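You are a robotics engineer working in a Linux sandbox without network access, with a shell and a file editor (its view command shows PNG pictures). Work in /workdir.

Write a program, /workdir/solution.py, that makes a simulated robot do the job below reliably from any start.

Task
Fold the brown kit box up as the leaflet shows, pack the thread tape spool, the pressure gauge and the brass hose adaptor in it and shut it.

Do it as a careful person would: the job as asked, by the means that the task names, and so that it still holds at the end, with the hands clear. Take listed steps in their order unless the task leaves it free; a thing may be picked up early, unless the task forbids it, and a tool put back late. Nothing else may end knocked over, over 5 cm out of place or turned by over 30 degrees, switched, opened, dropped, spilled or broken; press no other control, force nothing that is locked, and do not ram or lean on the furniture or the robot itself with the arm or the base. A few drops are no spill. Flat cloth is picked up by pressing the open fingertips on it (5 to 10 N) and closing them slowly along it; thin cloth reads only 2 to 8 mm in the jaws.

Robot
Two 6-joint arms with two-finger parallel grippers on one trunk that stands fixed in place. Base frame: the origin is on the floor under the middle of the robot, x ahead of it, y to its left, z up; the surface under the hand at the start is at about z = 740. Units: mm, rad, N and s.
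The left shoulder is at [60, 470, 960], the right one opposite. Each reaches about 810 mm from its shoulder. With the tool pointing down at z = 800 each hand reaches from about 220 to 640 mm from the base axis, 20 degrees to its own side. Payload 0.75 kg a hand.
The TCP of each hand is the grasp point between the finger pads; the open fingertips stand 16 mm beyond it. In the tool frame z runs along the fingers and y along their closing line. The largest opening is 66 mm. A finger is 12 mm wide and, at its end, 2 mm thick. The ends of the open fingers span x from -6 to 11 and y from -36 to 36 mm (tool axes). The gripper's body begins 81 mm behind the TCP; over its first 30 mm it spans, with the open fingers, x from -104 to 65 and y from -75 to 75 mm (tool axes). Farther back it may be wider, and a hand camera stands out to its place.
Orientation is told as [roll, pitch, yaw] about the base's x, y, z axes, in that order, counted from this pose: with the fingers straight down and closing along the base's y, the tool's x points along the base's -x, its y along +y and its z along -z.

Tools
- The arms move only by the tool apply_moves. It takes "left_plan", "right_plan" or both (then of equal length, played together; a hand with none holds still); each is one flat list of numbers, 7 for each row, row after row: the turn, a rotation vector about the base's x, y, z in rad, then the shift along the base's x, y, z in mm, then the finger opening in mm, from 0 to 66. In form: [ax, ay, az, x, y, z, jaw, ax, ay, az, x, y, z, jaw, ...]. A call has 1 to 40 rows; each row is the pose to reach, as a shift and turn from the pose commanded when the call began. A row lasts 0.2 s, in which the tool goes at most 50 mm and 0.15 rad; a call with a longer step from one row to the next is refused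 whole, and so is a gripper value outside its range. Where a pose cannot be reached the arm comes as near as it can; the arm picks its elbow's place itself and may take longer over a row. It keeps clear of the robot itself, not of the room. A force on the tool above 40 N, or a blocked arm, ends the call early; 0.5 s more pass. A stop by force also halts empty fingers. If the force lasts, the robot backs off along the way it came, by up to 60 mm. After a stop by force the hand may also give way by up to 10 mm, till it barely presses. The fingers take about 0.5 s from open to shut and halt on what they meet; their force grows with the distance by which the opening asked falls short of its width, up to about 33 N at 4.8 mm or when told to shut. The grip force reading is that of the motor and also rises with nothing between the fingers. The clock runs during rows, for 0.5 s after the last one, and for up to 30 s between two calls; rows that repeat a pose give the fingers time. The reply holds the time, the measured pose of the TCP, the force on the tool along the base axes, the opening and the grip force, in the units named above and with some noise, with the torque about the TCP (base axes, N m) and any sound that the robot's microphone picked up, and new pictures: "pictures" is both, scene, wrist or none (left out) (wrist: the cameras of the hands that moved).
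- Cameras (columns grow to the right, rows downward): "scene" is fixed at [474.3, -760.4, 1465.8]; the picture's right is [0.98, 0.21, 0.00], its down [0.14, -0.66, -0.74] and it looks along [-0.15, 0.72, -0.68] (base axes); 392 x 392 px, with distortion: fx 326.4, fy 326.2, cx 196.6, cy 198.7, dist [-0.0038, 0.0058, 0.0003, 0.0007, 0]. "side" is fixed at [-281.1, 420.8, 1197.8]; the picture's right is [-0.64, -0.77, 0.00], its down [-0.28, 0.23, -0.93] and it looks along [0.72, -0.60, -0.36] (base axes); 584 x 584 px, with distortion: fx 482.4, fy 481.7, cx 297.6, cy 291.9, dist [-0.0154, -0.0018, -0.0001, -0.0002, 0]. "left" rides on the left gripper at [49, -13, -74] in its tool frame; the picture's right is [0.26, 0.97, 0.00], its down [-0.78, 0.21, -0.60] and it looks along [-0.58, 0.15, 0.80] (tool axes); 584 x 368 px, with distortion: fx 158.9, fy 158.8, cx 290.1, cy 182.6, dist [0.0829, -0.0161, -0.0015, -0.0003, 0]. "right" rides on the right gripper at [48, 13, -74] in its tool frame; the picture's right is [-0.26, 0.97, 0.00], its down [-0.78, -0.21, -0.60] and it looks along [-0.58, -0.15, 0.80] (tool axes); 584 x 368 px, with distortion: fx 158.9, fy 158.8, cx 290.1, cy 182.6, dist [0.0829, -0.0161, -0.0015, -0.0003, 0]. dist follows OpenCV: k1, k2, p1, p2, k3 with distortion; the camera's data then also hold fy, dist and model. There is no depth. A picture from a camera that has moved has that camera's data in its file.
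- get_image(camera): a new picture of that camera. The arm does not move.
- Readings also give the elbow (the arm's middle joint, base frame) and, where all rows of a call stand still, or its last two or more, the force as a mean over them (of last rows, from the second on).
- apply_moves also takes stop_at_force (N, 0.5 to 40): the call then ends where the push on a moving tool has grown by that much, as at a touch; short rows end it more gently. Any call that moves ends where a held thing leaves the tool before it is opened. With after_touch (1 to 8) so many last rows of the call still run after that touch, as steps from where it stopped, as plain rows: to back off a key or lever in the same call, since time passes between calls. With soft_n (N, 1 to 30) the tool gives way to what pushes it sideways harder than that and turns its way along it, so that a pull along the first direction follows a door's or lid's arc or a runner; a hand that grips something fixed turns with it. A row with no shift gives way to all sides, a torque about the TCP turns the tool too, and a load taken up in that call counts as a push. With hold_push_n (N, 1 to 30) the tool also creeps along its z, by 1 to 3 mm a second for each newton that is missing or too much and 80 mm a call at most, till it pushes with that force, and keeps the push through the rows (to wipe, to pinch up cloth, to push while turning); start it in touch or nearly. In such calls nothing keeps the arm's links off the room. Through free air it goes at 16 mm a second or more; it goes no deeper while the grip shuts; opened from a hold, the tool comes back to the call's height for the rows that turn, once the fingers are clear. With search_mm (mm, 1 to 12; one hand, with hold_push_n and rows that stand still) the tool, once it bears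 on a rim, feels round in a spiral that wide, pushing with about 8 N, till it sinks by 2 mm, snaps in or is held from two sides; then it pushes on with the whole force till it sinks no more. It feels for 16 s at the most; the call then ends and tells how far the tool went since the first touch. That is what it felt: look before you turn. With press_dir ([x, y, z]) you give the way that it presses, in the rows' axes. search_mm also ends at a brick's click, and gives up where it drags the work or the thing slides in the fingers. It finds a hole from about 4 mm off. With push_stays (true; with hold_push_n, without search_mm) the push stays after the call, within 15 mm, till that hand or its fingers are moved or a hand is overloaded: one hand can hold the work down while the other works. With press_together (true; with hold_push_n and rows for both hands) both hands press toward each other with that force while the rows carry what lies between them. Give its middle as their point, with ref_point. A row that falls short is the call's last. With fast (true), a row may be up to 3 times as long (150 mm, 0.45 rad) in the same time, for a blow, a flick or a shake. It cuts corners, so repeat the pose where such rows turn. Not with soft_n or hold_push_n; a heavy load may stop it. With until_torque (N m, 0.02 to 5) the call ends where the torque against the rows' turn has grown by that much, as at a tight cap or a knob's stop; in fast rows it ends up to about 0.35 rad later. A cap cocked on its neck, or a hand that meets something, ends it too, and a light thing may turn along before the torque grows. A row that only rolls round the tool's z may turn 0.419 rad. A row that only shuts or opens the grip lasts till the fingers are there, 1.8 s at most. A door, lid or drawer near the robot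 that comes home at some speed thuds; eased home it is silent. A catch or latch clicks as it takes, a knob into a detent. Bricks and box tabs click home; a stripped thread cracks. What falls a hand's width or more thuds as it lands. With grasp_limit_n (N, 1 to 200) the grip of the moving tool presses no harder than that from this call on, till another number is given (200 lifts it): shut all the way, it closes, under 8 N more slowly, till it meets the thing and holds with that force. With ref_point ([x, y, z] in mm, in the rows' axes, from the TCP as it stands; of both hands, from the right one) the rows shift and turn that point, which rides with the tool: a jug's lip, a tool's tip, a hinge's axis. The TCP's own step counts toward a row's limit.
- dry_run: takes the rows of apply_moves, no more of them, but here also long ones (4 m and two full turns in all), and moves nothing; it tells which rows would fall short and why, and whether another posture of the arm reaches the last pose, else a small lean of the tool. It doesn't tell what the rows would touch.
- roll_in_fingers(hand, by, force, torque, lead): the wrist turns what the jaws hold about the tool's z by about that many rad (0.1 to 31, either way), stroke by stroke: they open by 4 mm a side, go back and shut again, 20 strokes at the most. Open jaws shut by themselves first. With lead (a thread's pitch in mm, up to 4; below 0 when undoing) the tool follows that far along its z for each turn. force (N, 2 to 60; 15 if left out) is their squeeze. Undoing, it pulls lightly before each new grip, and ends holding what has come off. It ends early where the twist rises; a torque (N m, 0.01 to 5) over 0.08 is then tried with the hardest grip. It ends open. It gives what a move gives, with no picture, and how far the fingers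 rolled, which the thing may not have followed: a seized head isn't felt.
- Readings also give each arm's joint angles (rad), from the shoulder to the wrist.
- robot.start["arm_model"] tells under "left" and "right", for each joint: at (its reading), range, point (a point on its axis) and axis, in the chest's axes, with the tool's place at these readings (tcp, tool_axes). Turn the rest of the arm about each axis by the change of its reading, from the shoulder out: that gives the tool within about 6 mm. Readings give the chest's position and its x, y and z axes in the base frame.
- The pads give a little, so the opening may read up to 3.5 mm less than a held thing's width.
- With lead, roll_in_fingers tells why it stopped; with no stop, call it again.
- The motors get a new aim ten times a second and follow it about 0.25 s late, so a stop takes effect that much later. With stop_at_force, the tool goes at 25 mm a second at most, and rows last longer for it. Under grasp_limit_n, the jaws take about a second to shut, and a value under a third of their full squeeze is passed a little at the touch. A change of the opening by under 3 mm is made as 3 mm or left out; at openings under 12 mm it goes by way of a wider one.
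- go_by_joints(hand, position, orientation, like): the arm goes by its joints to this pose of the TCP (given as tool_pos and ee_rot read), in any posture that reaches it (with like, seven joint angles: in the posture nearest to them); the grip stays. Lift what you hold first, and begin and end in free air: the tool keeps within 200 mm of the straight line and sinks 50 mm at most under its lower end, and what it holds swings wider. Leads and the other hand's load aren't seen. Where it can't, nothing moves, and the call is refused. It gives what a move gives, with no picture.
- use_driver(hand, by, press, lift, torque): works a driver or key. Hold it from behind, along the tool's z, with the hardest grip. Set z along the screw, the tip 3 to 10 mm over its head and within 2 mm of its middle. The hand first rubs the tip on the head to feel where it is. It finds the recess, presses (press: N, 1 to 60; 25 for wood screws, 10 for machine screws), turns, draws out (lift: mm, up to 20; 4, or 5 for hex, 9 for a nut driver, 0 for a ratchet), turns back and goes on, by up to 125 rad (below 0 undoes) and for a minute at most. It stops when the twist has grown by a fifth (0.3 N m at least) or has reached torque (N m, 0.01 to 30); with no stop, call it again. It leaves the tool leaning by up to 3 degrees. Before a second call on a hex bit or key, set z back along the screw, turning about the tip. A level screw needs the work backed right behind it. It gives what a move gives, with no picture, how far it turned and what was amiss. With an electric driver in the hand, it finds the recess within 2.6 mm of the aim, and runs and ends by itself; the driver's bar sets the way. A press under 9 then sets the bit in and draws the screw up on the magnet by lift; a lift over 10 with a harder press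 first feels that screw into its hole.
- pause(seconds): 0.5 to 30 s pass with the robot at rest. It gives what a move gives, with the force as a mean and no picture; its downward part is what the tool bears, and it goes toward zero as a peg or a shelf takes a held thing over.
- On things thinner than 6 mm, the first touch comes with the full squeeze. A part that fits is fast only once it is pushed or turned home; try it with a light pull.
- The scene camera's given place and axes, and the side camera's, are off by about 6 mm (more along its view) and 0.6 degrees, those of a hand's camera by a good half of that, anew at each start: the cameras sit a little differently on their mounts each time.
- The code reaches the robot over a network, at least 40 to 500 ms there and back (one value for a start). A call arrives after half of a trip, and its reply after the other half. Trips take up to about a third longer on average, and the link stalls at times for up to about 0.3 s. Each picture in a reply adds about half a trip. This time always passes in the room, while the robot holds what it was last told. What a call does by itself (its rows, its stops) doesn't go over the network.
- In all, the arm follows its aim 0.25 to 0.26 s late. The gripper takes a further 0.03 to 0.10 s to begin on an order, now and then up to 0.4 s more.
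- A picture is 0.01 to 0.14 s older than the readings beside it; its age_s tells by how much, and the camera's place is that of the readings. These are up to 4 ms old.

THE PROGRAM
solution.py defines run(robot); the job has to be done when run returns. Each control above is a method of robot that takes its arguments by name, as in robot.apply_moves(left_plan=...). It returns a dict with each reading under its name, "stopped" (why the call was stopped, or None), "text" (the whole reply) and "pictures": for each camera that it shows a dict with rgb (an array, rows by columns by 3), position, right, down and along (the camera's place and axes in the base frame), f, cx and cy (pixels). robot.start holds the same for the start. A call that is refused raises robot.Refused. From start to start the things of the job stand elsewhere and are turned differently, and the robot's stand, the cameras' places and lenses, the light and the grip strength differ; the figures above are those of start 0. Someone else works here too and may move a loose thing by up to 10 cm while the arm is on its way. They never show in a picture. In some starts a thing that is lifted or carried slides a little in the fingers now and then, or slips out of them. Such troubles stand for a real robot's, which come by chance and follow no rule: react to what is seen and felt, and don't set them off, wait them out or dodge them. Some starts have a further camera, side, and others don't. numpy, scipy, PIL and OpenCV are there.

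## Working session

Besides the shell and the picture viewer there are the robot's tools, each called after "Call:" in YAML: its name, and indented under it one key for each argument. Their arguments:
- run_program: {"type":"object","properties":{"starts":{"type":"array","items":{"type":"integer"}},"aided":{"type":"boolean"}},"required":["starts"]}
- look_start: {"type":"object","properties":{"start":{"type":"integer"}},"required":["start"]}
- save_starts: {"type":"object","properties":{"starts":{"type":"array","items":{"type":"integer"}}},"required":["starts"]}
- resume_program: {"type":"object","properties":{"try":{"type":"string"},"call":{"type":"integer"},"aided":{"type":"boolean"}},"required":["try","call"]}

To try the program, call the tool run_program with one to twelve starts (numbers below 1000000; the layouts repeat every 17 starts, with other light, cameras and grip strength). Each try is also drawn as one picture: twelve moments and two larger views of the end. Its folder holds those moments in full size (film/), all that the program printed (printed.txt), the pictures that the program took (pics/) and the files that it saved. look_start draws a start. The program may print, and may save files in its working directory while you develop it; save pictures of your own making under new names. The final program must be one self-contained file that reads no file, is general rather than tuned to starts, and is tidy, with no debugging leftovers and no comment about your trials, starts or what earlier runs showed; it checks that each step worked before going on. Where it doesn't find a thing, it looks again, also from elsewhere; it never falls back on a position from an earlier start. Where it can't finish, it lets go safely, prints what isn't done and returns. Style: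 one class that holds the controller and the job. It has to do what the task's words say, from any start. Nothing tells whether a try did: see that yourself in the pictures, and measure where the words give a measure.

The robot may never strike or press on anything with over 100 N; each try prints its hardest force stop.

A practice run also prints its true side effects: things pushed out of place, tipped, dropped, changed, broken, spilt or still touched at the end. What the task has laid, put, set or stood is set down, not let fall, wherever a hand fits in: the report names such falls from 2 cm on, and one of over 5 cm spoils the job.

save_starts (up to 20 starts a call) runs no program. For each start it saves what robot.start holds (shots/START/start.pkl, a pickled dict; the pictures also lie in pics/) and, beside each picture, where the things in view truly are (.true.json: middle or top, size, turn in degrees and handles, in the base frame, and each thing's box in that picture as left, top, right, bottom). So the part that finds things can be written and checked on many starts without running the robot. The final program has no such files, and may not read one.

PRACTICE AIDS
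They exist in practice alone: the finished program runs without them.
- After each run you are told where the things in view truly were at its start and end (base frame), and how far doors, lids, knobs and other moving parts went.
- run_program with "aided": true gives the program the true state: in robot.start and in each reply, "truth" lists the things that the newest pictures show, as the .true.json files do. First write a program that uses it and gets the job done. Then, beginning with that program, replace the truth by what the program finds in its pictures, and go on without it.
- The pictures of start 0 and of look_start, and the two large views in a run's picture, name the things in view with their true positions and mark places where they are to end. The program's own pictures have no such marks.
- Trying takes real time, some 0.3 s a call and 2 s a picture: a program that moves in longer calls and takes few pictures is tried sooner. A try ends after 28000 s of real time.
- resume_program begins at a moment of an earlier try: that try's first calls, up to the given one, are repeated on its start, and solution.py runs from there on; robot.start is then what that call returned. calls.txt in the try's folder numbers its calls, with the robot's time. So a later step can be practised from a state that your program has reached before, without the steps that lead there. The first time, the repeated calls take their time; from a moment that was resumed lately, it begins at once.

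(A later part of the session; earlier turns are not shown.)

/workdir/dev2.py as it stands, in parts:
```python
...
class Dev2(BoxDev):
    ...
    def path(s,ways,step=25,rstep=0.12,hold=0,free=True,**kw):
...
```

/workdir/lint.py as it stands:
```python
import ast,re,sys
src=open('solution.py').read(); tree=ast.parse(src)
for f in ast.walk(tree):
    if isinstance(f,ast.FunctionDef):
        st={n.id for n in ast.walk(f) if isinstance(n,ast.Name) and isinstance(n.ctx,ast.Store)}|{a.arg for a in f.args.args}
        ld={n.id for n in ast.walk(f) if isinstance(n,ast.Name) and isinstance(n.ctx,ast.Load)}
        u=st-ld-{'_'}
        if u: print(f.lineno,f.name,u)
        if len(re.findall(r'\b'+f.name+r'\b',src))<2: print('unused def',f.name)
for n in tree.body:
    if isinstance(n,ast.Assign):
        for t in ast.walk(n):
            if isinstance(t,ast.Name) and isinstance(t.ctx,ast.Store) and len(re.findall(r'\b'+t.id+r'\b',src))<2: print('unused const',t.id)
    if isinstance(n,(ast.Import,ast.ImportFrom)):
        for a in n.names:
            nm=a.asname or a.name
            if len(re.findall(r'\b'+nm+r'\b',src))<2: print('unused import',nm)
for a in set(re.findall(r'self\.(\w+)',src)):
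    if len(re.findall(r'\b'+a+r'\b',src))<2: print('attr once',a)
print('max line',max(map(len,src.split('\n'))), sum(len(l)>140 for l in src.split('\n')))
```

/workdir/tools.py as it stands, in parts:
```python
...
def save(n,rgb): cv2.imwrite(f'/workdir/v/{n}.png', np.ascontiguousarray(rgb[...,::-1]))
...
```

View /workdir/v/inside.png

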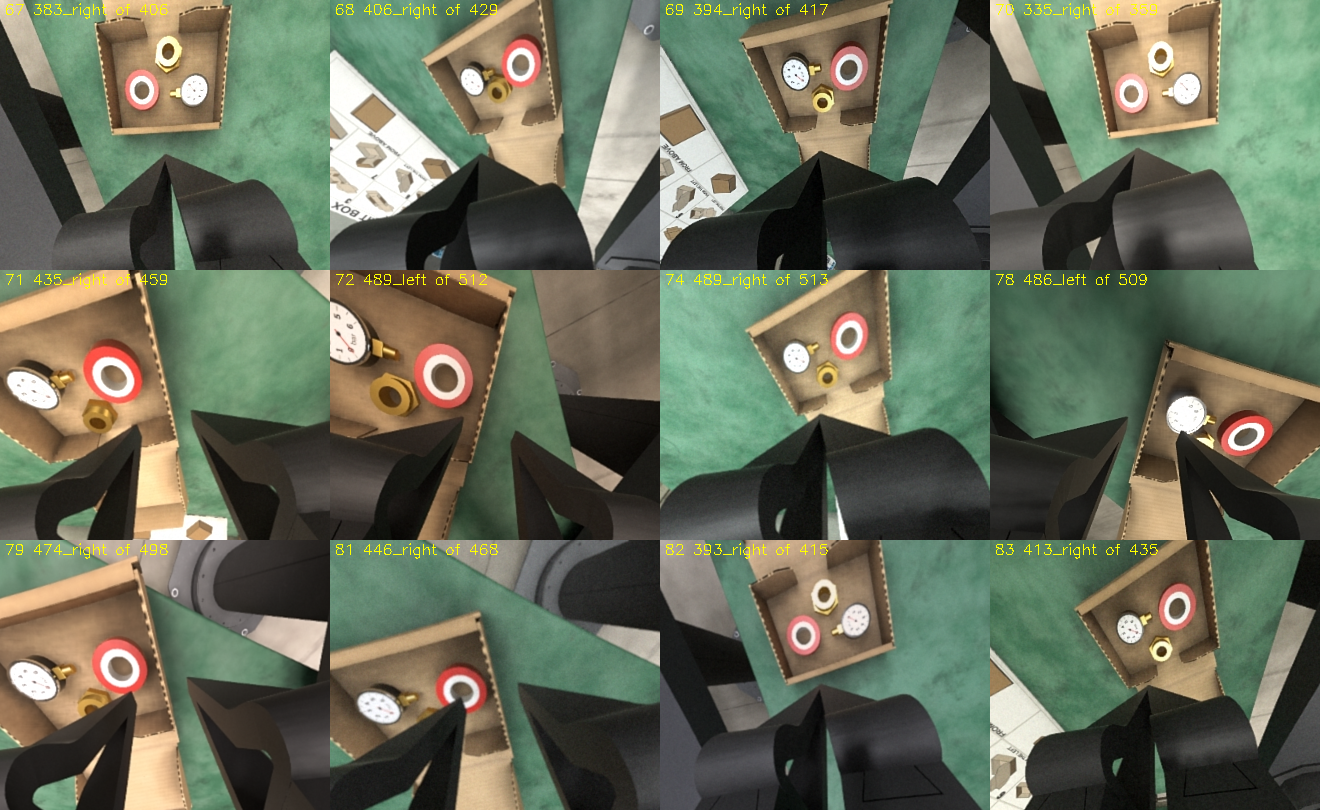

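View /workdir/runs/075_start78/film.png

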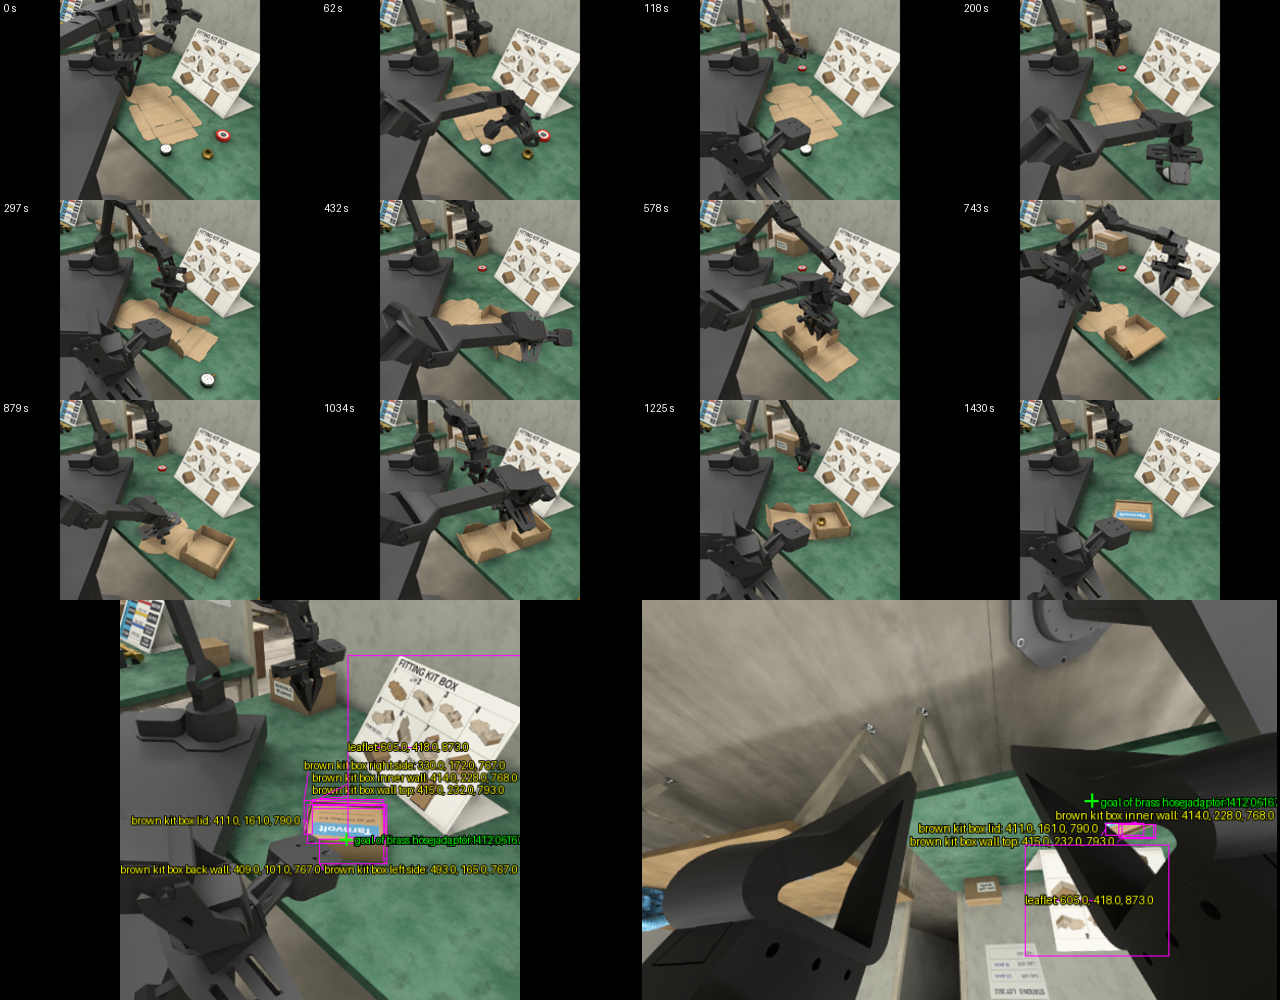

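```bash
cd /workdir && cmp solution.py sol_075.py && echo same && wc -l solution.py && python3 lint.py; ls runs | grep '^075'; ls runs/075_start81/pics | grep png | tail -30; for d in runs/075_start*; do echo "== $d"; cat $d/printed.txt | tail -12; done
```

```text
same
2315 solution.py
unused def __init__
max line 144 4
075_start67
075_start68
075_start69
075_start70
075_start71
075_start72
075_start74
075_start78
075_start79
075_start81
075_start82
075_start83
394_right.png
395_left.png
396_left.png
401_left.png
405_left.png
407_right.png
408_right.png
409_right.png
414_right.png
418_right.png
419_right.png
420_right.png
421_right.png
425_right.png
429_right.png
430_right.png
431_right.png
432_right.png
437_right.png
441_right.png
442_right.png
443_right.png
446_right.png
447_right.png
450_left.png
451_scene.png
452_side.png
456_right.png
467_left.png
468_right.png
== runs/075_start67
The box is folded, packed and shut.
== runs/075_start68
The box is folded, packed and shut.
== runs/075_start69
While trying to lock the front wall: a move ended early (stopped in row 3 (right hand): the force on the tool passed its limit at 40 N (the readings are from after the stop); the commanded pose is now the measured one).
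The box is folded, packed and shut.
== runs/075_start70
The box is folded, packed and shut.
== runs/075_start71
The box is folded, packed and shut.
== runs/075_start72
The box is folded, packed and shut.
== runs/075_start74
While trying to pack the gauge: the gauge is out of reach.
The box is folded, packed and shut.
== runs/075_start78
The box is folded, packed and shut.
== runs/075_start79
While trying to pack the adaptor: the adaptor is not in the jaws.
While trying to pack the gauge: a move ended early (stopped in row 3 (right hand): the held thing left the tool; the commanded pose is now the measured one).
The box is folded, packed and shut.
== runs/075_start81
The box is folded, packed and shut.
== runs/075_start82
The box is folded, packed and shut.
== runs/075_start83
The box is folded, packed and shut.
```

```bash
cd /workdir && grep -n -i -E "open\(|pickle|np\.load|imwrite|imread|truth|savez|debug|start [0-9]|trial|earlier run|TODO" solution.py | head -20; grep -n -E "^class |^def |^import |^from " solution.py | head -80
```

```text
6:import re
7:from collections import Counter, namedtuple
9:import cv2
10:import numpy as np
11:from scipy.sparse import coo_matrix
12:from scipy.sparse.csgraph import dijkstra
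13:from scipy.spatial import ConvexHull
14:from scipy.spatial.transform import Rotation
48:def mirrored(half):
124:def turn(vector):
128:def turn_of(matrix):
132:def about(axis, angle):
144:def unit(v):
148:def apply(matrix, v):
152:def wrap(angle):
156:def leaning(toward, tilt, roll=0):
162:def project(view, points):
175:def sample(image, pixels):
180:def balanced(rgb, gain):
191:def colours(image):
206:def grid(*ticks):
211:def ring(radius, height, count=12):
215:def evenly(corners, count):
221:def placed(points, places):
227:def best_place(score, middle, span, step, rounds=3):
237:def peak(values, index):
257:def track(axes, tips, jaw, dislike, touching=True):
263:def carried(ways, start, goal):
271:def in_company(ways):
277:def hand_balls(axes, tip, jaw):
284:def likeness(q, postures):
289:def balls_at(points, radius):
294:class KitBoxJob:
2314:def run(robot):
```

```bash
cd /workdir && python3 -c "
from PIL import Image, ImageDraw
import glob
names=['441_right','442_right','443_right','446_right','447_right','450_left','451_scene','452_side']
W,H=700,440
im=Image.new('RGB',(W*2,H*4),'white')
for i,n in enumerate(names):
    p=Image.open(f'runs/075_start81/pics/{n}.png').convert('RGB')
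    s=min(W/p.width,H/p.height)
    p=p.resize((int(p.width*s),int(p.height*s)),Image.LANCZOS)
    ImageDraw.Draw(p).text((5,5),n,fill='red')
    im.paste(p,((i%2)*W,(i//2)*H))
im.save('v/s81.png')
"; ls runs/075_start78 runs/075_start78/film; ls runs/075_start78/pics | grep -E 'scene|side' | grep png
```

```text
runs/075_start78:
calls.txt
film
film.png
pics
printed.txt
solution.py

runs/075_start78/film:
00_0s.png
01_62s.png
02_118s.png
03_200s.png
04_297s.png
05_432s.png
06_578s.png
07_743s.png
08_879s.png
09_1034s.png
10_1225s.png
11_1430s.png
000_scene.png
000_side.png
006_scene.png
007_side.png
092_scene.png
093_side.png
121_scene.png
122_side.png
124_scene.png
125_side.png
140_scene.png
141_side.png
172_scene.png
173_side.png
177_scene.png
178_side.png
201_scene.png
202_side.png
262_scene.png
263_side.png
281_scene.png
282_side.png
328_scene.png
329_side.png
381_scene.png
382_side.png
397_scene.png
398_side.png
492_scene.png
493_side.png
```

View /workdir/v/s81.png

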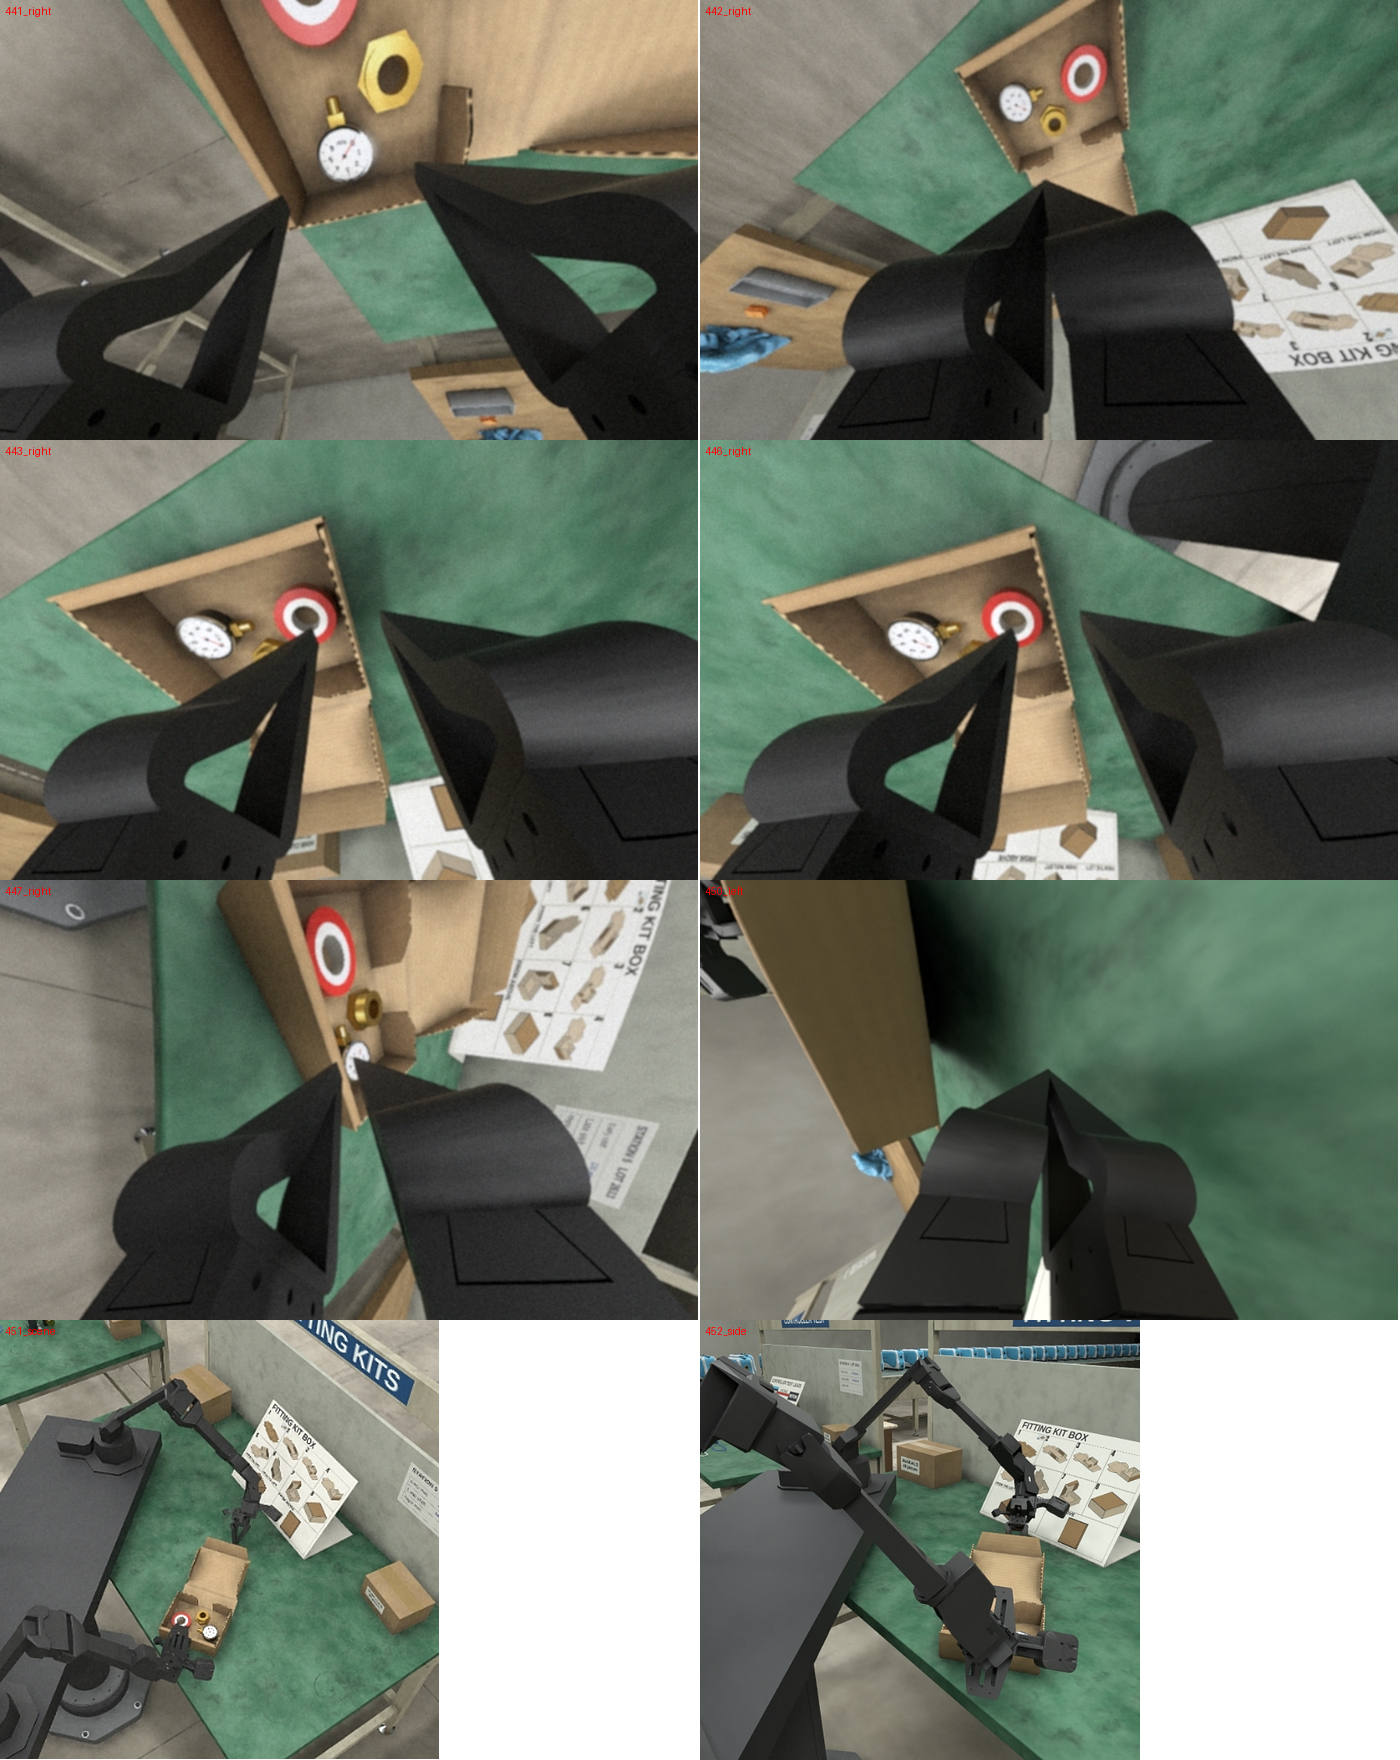

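```bash
cd /workdir && python3 -c "
from PIL import Image, ImageDraw
import glob,os
ds=sorted(glob.glob('runs/075_start*'))
W=420
im=Image.new('RGB',(W*4,W*3),'white')
for i,d in enumerate(ds):
    f=sorted(glob.glob(d+'/film/*.png'))[-1]
    p=Image.open(f).convert('RGB')
    s=min(W/p.width,W/p.height)
    p=p.resize((int(p.width*s),int(p.height*s)),Image.LANCZOS)
    ImageDraw.Draw(p).text((5,5),os.path.basename(d)+' '+os.path.basename(f),fill='red')
    im.paste(p,((i%4)*W,(i//4)*W))
im.save('v/ends.png')
fs=sorted(glob.glob('runs/075_start78/pics/*_side.png'))
W=400
im=Image.new('RGB',(W*4,W*4),'white')
for i,f in enumerate(fs[:16]):
    p=Image.open(f).convert('RGB').resize((W,W),Image.LANCZOS)
    ImageDraw.Draw(p).text((5,5),os.path.basename(f),fill='red')
    im.paste(p,((i%4)*W,(i//4)*W))
im.save('v/s78.png')
"
```

```text
(no output)
```

View /workdir/v/ends.png

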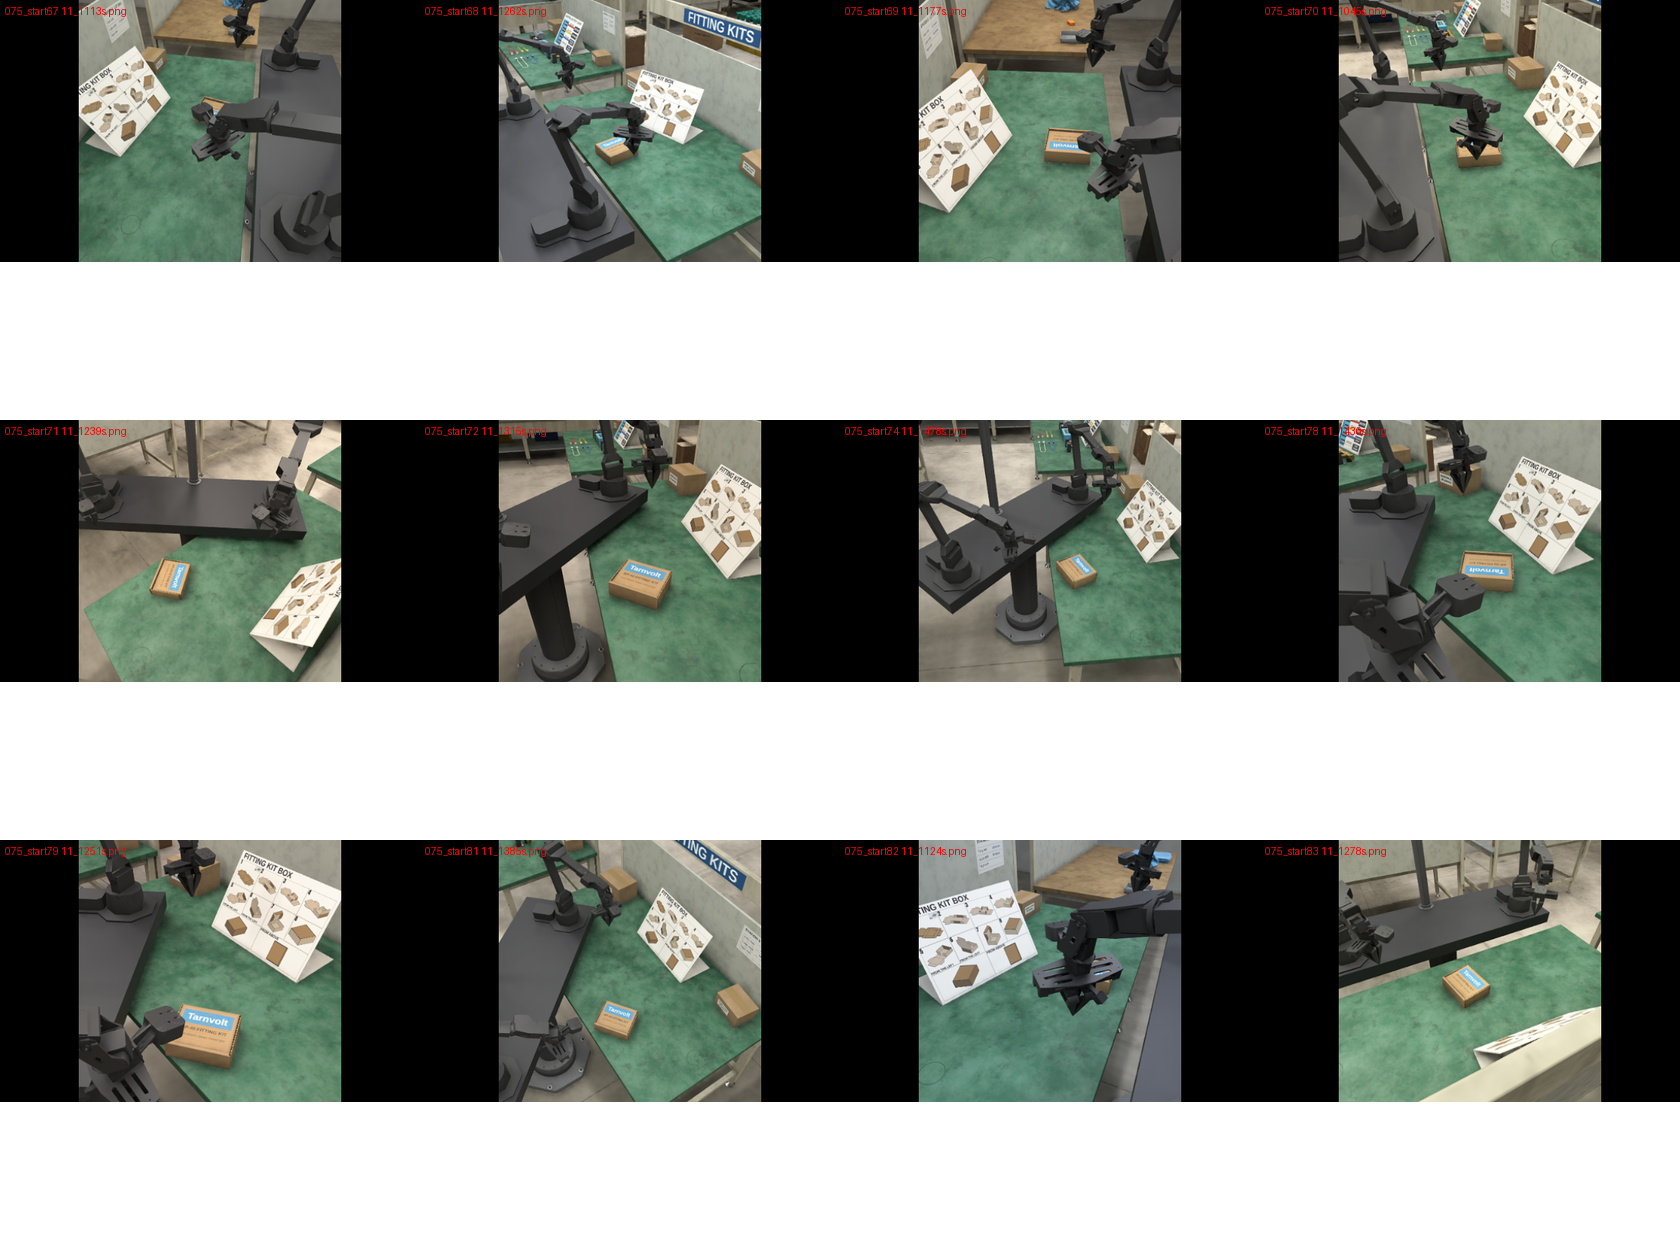

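View /workdir/v/s78.png

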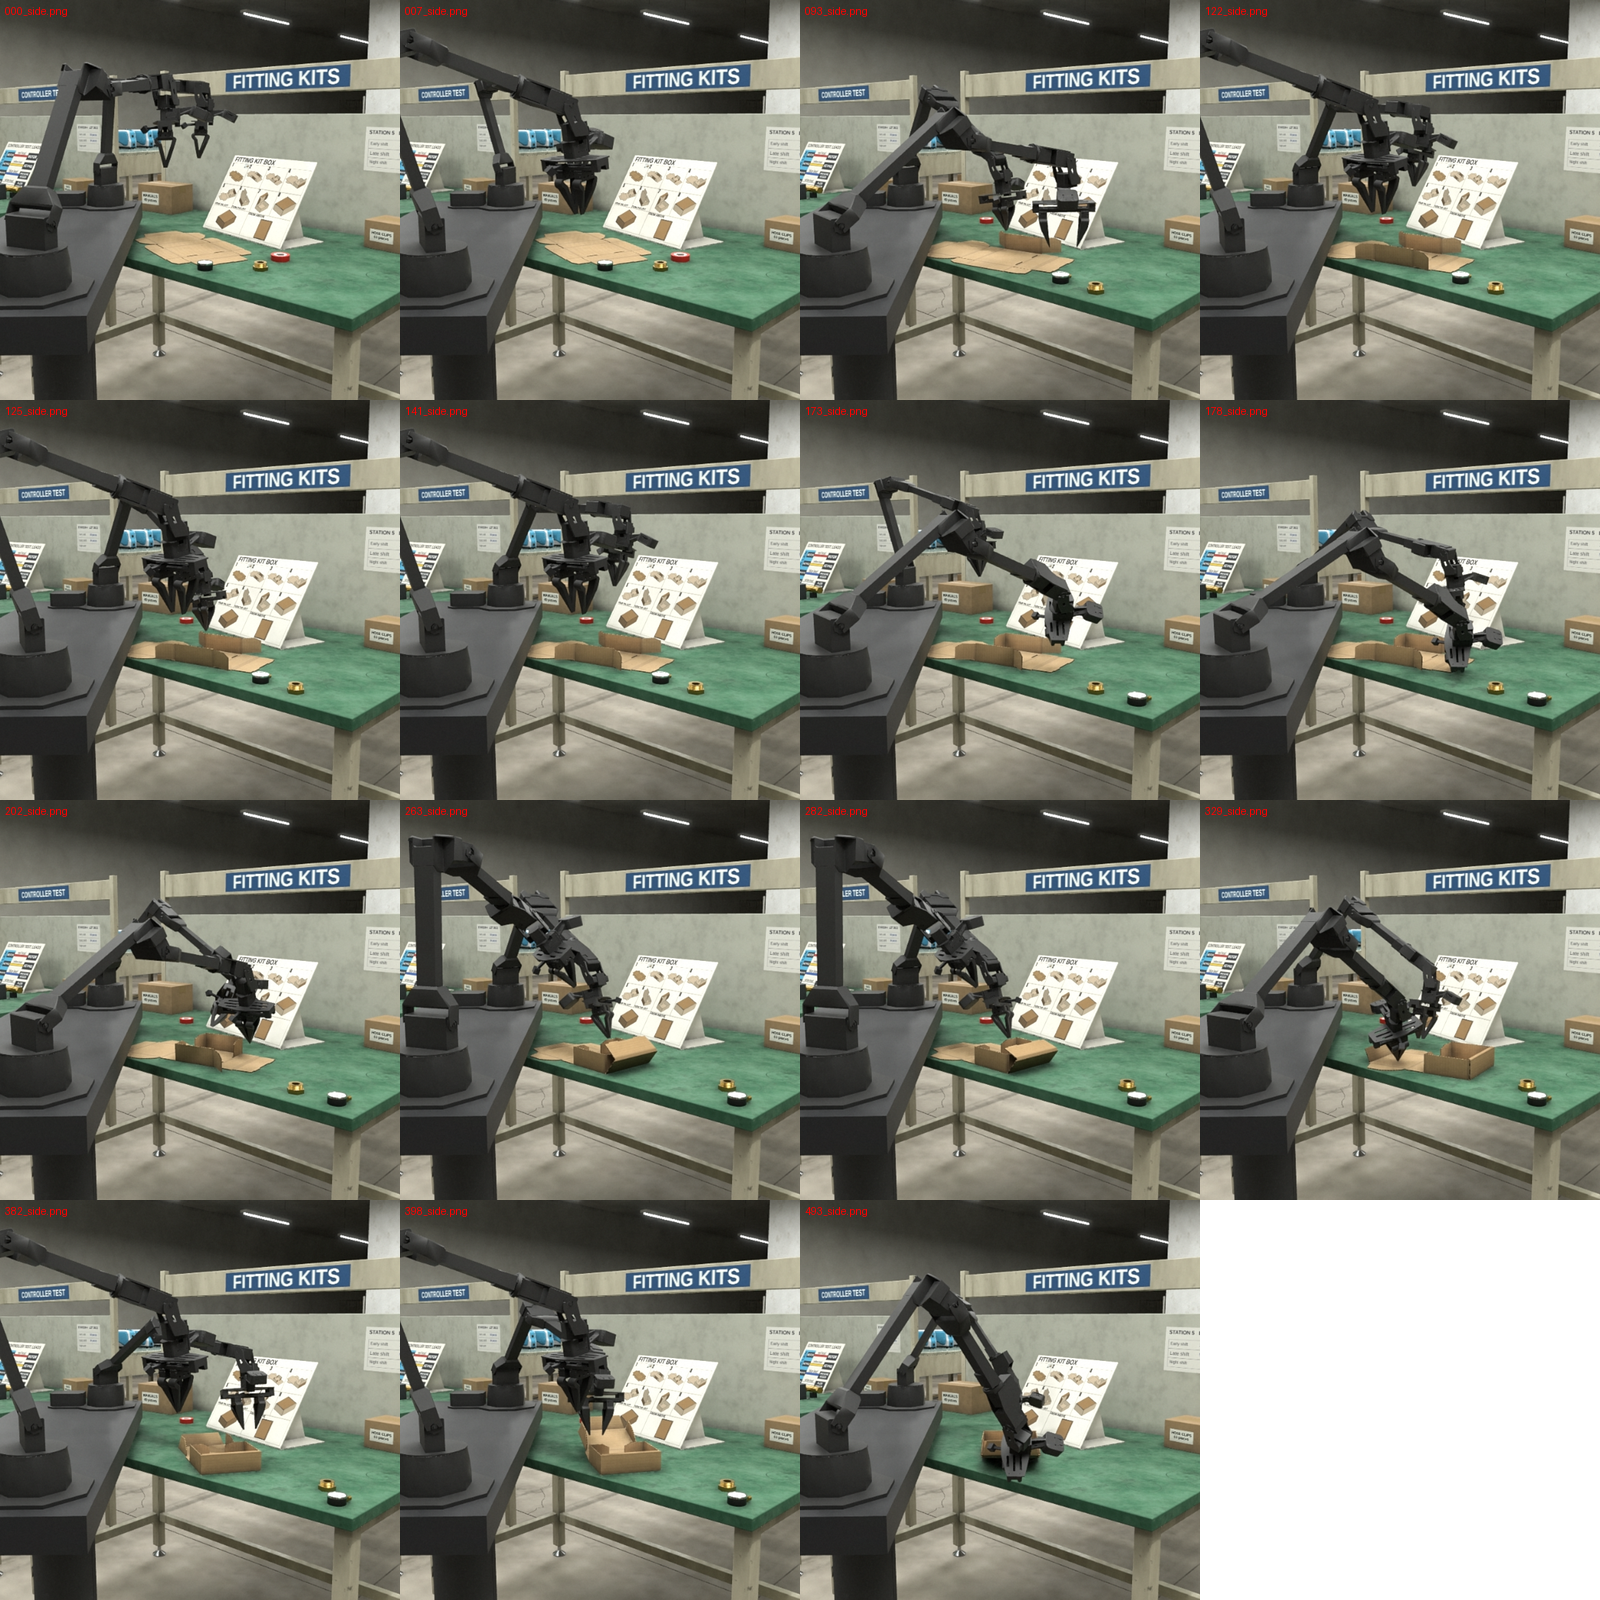

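```bash
cd /workdir && python3 -c "
import cv2,glob,numpy as np,os
fs=sorted(glob.glob('runs/075_start78/pics/*_side.png'))
a=cv2.imread(fs[0],0)
for name,(x0,y0,x1,y1) in dict(topright=(440,232,475,265),botright=(395,335,425,368),botleft=(293,305,330,340)).items():
    t=a[y0:y1,x0:x1]
    out=[]
    for f in fs:
        b=cv2.imread(f,0)
        r=cv2.matchTemplate(b[y0-12:y1+12,x0-12:x1+12],t,cv2.TM_CCOEFF_NORMED)
        _,m,_,l=cv2.minMaxLoc(r)
        out.append(f'{os.path.basename(f)[:3]}:({l[0]-12},{l[1]-12}){m:.2f}')
    print(name,' '.join(out))
"
python3 -c "
from PIL import Image, ImageDraw
import glob,os
im=Image.new('RGB',(1600,1500),'white')
y=0
for s in (67,70,82):
    p=Image.open(f'runs/075_start{s}/film.png').convert('RGB')
    print(p.size)
    fs=sorted(glob.glob(f'runs/075_start{s}/pics/*.png'))[-3:]
    for i,f in enumerate(fs):
        q=Image.open(f).convert('RGB'); q.thumbnail((530,490))
        ImageDraw.Draw(q).text((5,5),f'{s} '+os.path.basename(f),fill='red')
        im.paste(q,(i*533,y))
    y+=380
im.crop((0,0,1600,1150)).save('v/hid.png')
"
```

```text
topright 000:(0,0)1.00 007:(0,0)1.00 093:(1,0)0.99 122:(1,0)0.99 125:(1,0)0.99 141:(1,0)0.99 173:(1,0)0.99 178:(1,0)0.99 202:(1,0)0.99 263:(1,0)0.99 282:(1,0)0.99 329:(1,0)0.99 382:(1,0)0.99 398:(1,0)0.99 493:(1,0)0.99
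botright 000:(0,0)1.00 007:(0,0)1.00 093:(-12,-1)0.56 122:(0,-1)0.99 125:(0,-1)0.99 141:(0,-1)0.99 173:(0,-1)0.99 178:(4,-12)0.54 202:(0,-1)0.99 263:(0,-1)0.99 282:(0,-1)0.99 329:(1,-4)0.95 382:(0,-1)0.99 398:(0,-1)0.99 493:(0,-1)0.99
botleft 000:(0,0)1.00 007:(0,0)1.00 093:(7,0)0.80 122:(4,-1)0.98 125:(7,0)0.80 141:(4,-1)0.98 173:(4,-1)0.99 178:(4,-1)0.97 202:(-12,-12)0.18 263:(5,-1)0.74 282:(5,-1)0.74 329:(-5,12)0.51 382:(4,-1)0.99 398:(9,-5)0.61 493:(4,5)0.29
(1280, 1000)
(1280, 1000)
(1280, 1000)
```

View /workdir/v/hid.png

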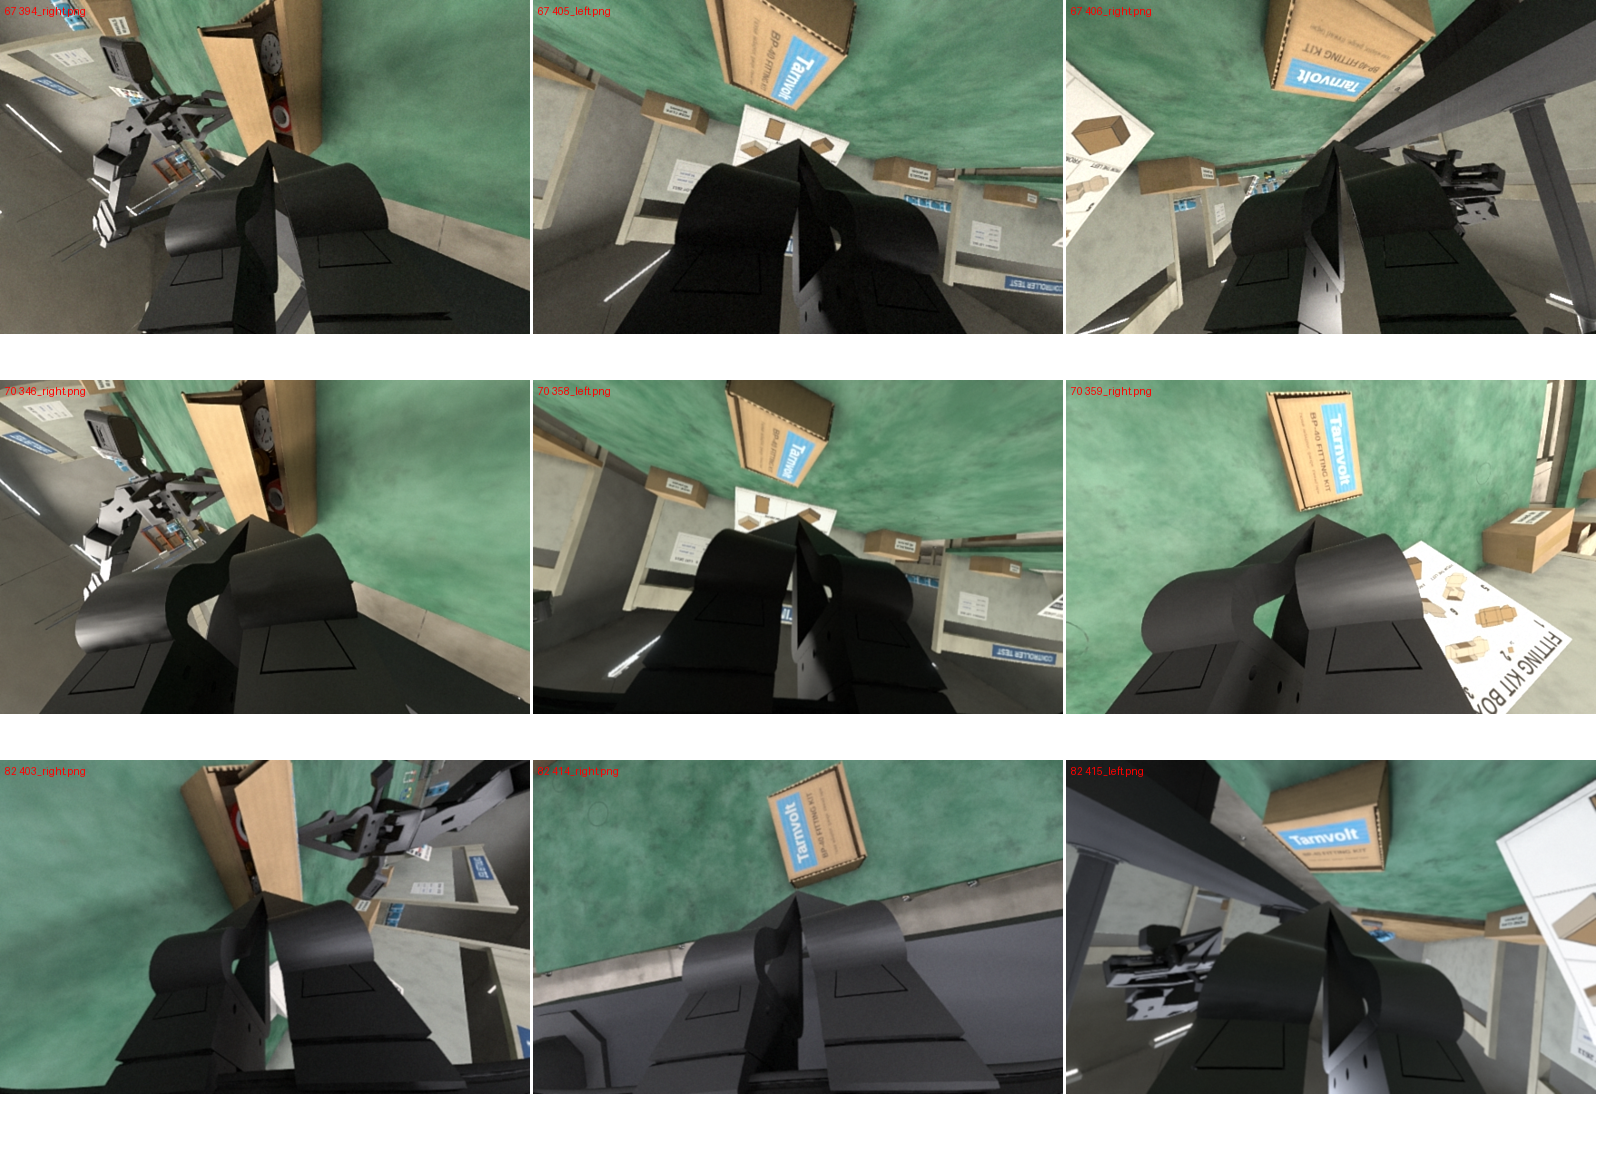

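```bash
cd /workdir && python3 -c "
from PIL import Image, ImageDraw
import glob,os
fs=[f for f in sorted(glob.glob('runs/075_start78/pics/*.png')) if 7<int(os.path.basename(f)[:3])<94]
print(len(fs),[os.path.basename(f) for f in fs])
fs=[f for f in fs if 'left' in f]+sorted(glob.glob('runs/075_start78/film/*.png'))[1:5]
W,H=400,255
n=len(fs)
im=Image.new('RGB',(W*4,H*((n+3)//4)),'white')
for i,f in enumerate(fs):
    p=Image.open(f).convert('RGB'); p.thumbnail((W,H))
    ImageDraw.Draw(p).text((5,5),os.path.basename(f),fill='red')
    im.paste(p,((i%4)*W,(i//4)*H))
im.save('v/s78b.png')
"; sed -n 1,95p runs/075_start78/calls.txt | cut -c1-170
```

```text
27 ['008_left.png', '010_left.png', '012_left.png', '015_right.png', '016_right.png', '018_right.png', '021_right.png', '023_right.png', '028_right.png', '034_right.png', '035_left.png', '037_left.png', '044_left.png', '049_left.png', '051_right.png', '055_left.png', '061_left.png', '071_left.png', '073_right.png', '075_right.png', '080_right.png', '085_right.png', '086_left.png', '090_left.png', '091_left.png', '092_scene.png', '093_side.png']
1 1.5 s apply_moves
2 3.5 s apply_moves
3 6.6 s apply_moves
4 9.5 s apply_moves
5 9.7 s get_image
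6 10.1 s get_image
7 16.1 s apply_moves
8 22.7 s apply_moves
9 25.0 s apply_moves
10 28.3 s apply_moves
11 32.6 s apply_moves
12 39.2 s apply_moves
13 45.9 s apply_moves
14 49.6 s apply_moves
15 62.3 s apply_moves
16 64.0 s apply_moves
17 66.1 s apply_moves
18 68.2 s apply_moves
19 69.5 s apply_moves
20 76.6 s apply_moves
21 78.1 s apply_moves
22 79.6 s apply_moves
23 81.9 s apply_moves
24 84.3 s apply_moves
25 90.7 s apply_moves
26 92.4 s apply_moves
27 94.5 s apply_moves
28 96.2 s apply_moves
29 101.3 s apply_moves
30 102.6 s apply_moves
31 110.1 s apply_moves
32 111.6 s apply_moves
33 113.1 s apply_moves
34 115.8 s apply_moves
35 117.6 s apply_moves
36 122.7 s apply_moves
37 124.5 s apply_moves
38 127.6 s apply_moves
39 132.2 s apply_moves
40 133.7 s apply_moves
41 136.7 s apply_moves
42 140.8 s apply_moves
43 143.6 s apply_moves
44 146.4 s apply_moves
45 152.9 s apply_moves
46 155.1 s pause
47 163.8 s pause
48 167.8 s apply_moves
49 170.1 s apply_moves
50 171.6 s apply_moves
51 173.6 s apply_moves
52 183.5 s apply_moves
53 185.2 s apply_moves
54 187.4 s apply_moves
55 189.3 s apply_moves
56 191.3 s apply_moves
57 192.7 s apply_moves
58 199.9 s apply_moves
59 201.3 s apply_moves
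60 202.8 s apply_moves
61 205.0 s apply_moves
62 206.9 s apply_moves
63 209.5 s apply_moves
64 211.7 s apply_moves
65 215.0 s apply_moves
66 218.2 s apply_moves
67 222.5 s apply_moves
68 222.9 s get_image
69 223.2 s get_image
70 225.4 s apply_moves
71 228.6 s apply_moves
72 231.3 s apply_moves
73 232.9 s apply_moves
74 235.8 s apply_moves
75 240.0 s apply_moves
76 242.7 s apply_moves
77 245.5 s apply_moves
78 252.2 s apply_moves
79 254.4 s pause
80 255.8 s apply_moves
81 258.0 s pause
82 259.3 s apply_moves
83 261.5 s pause
84 262.9 s apply_moves
85 265.1 s pause
86 266.4 s apply_moves
87 275.1 s pause
88 279.7 s apply_moves
89 282.0 s apply_moves
90 283.5 s apply_moves
91 287.1 s apply_moves
92 290.7 s apply_moves
93 291.1 s get_image
94 291.4 s get_image
95 296.3 s apply_moves
```

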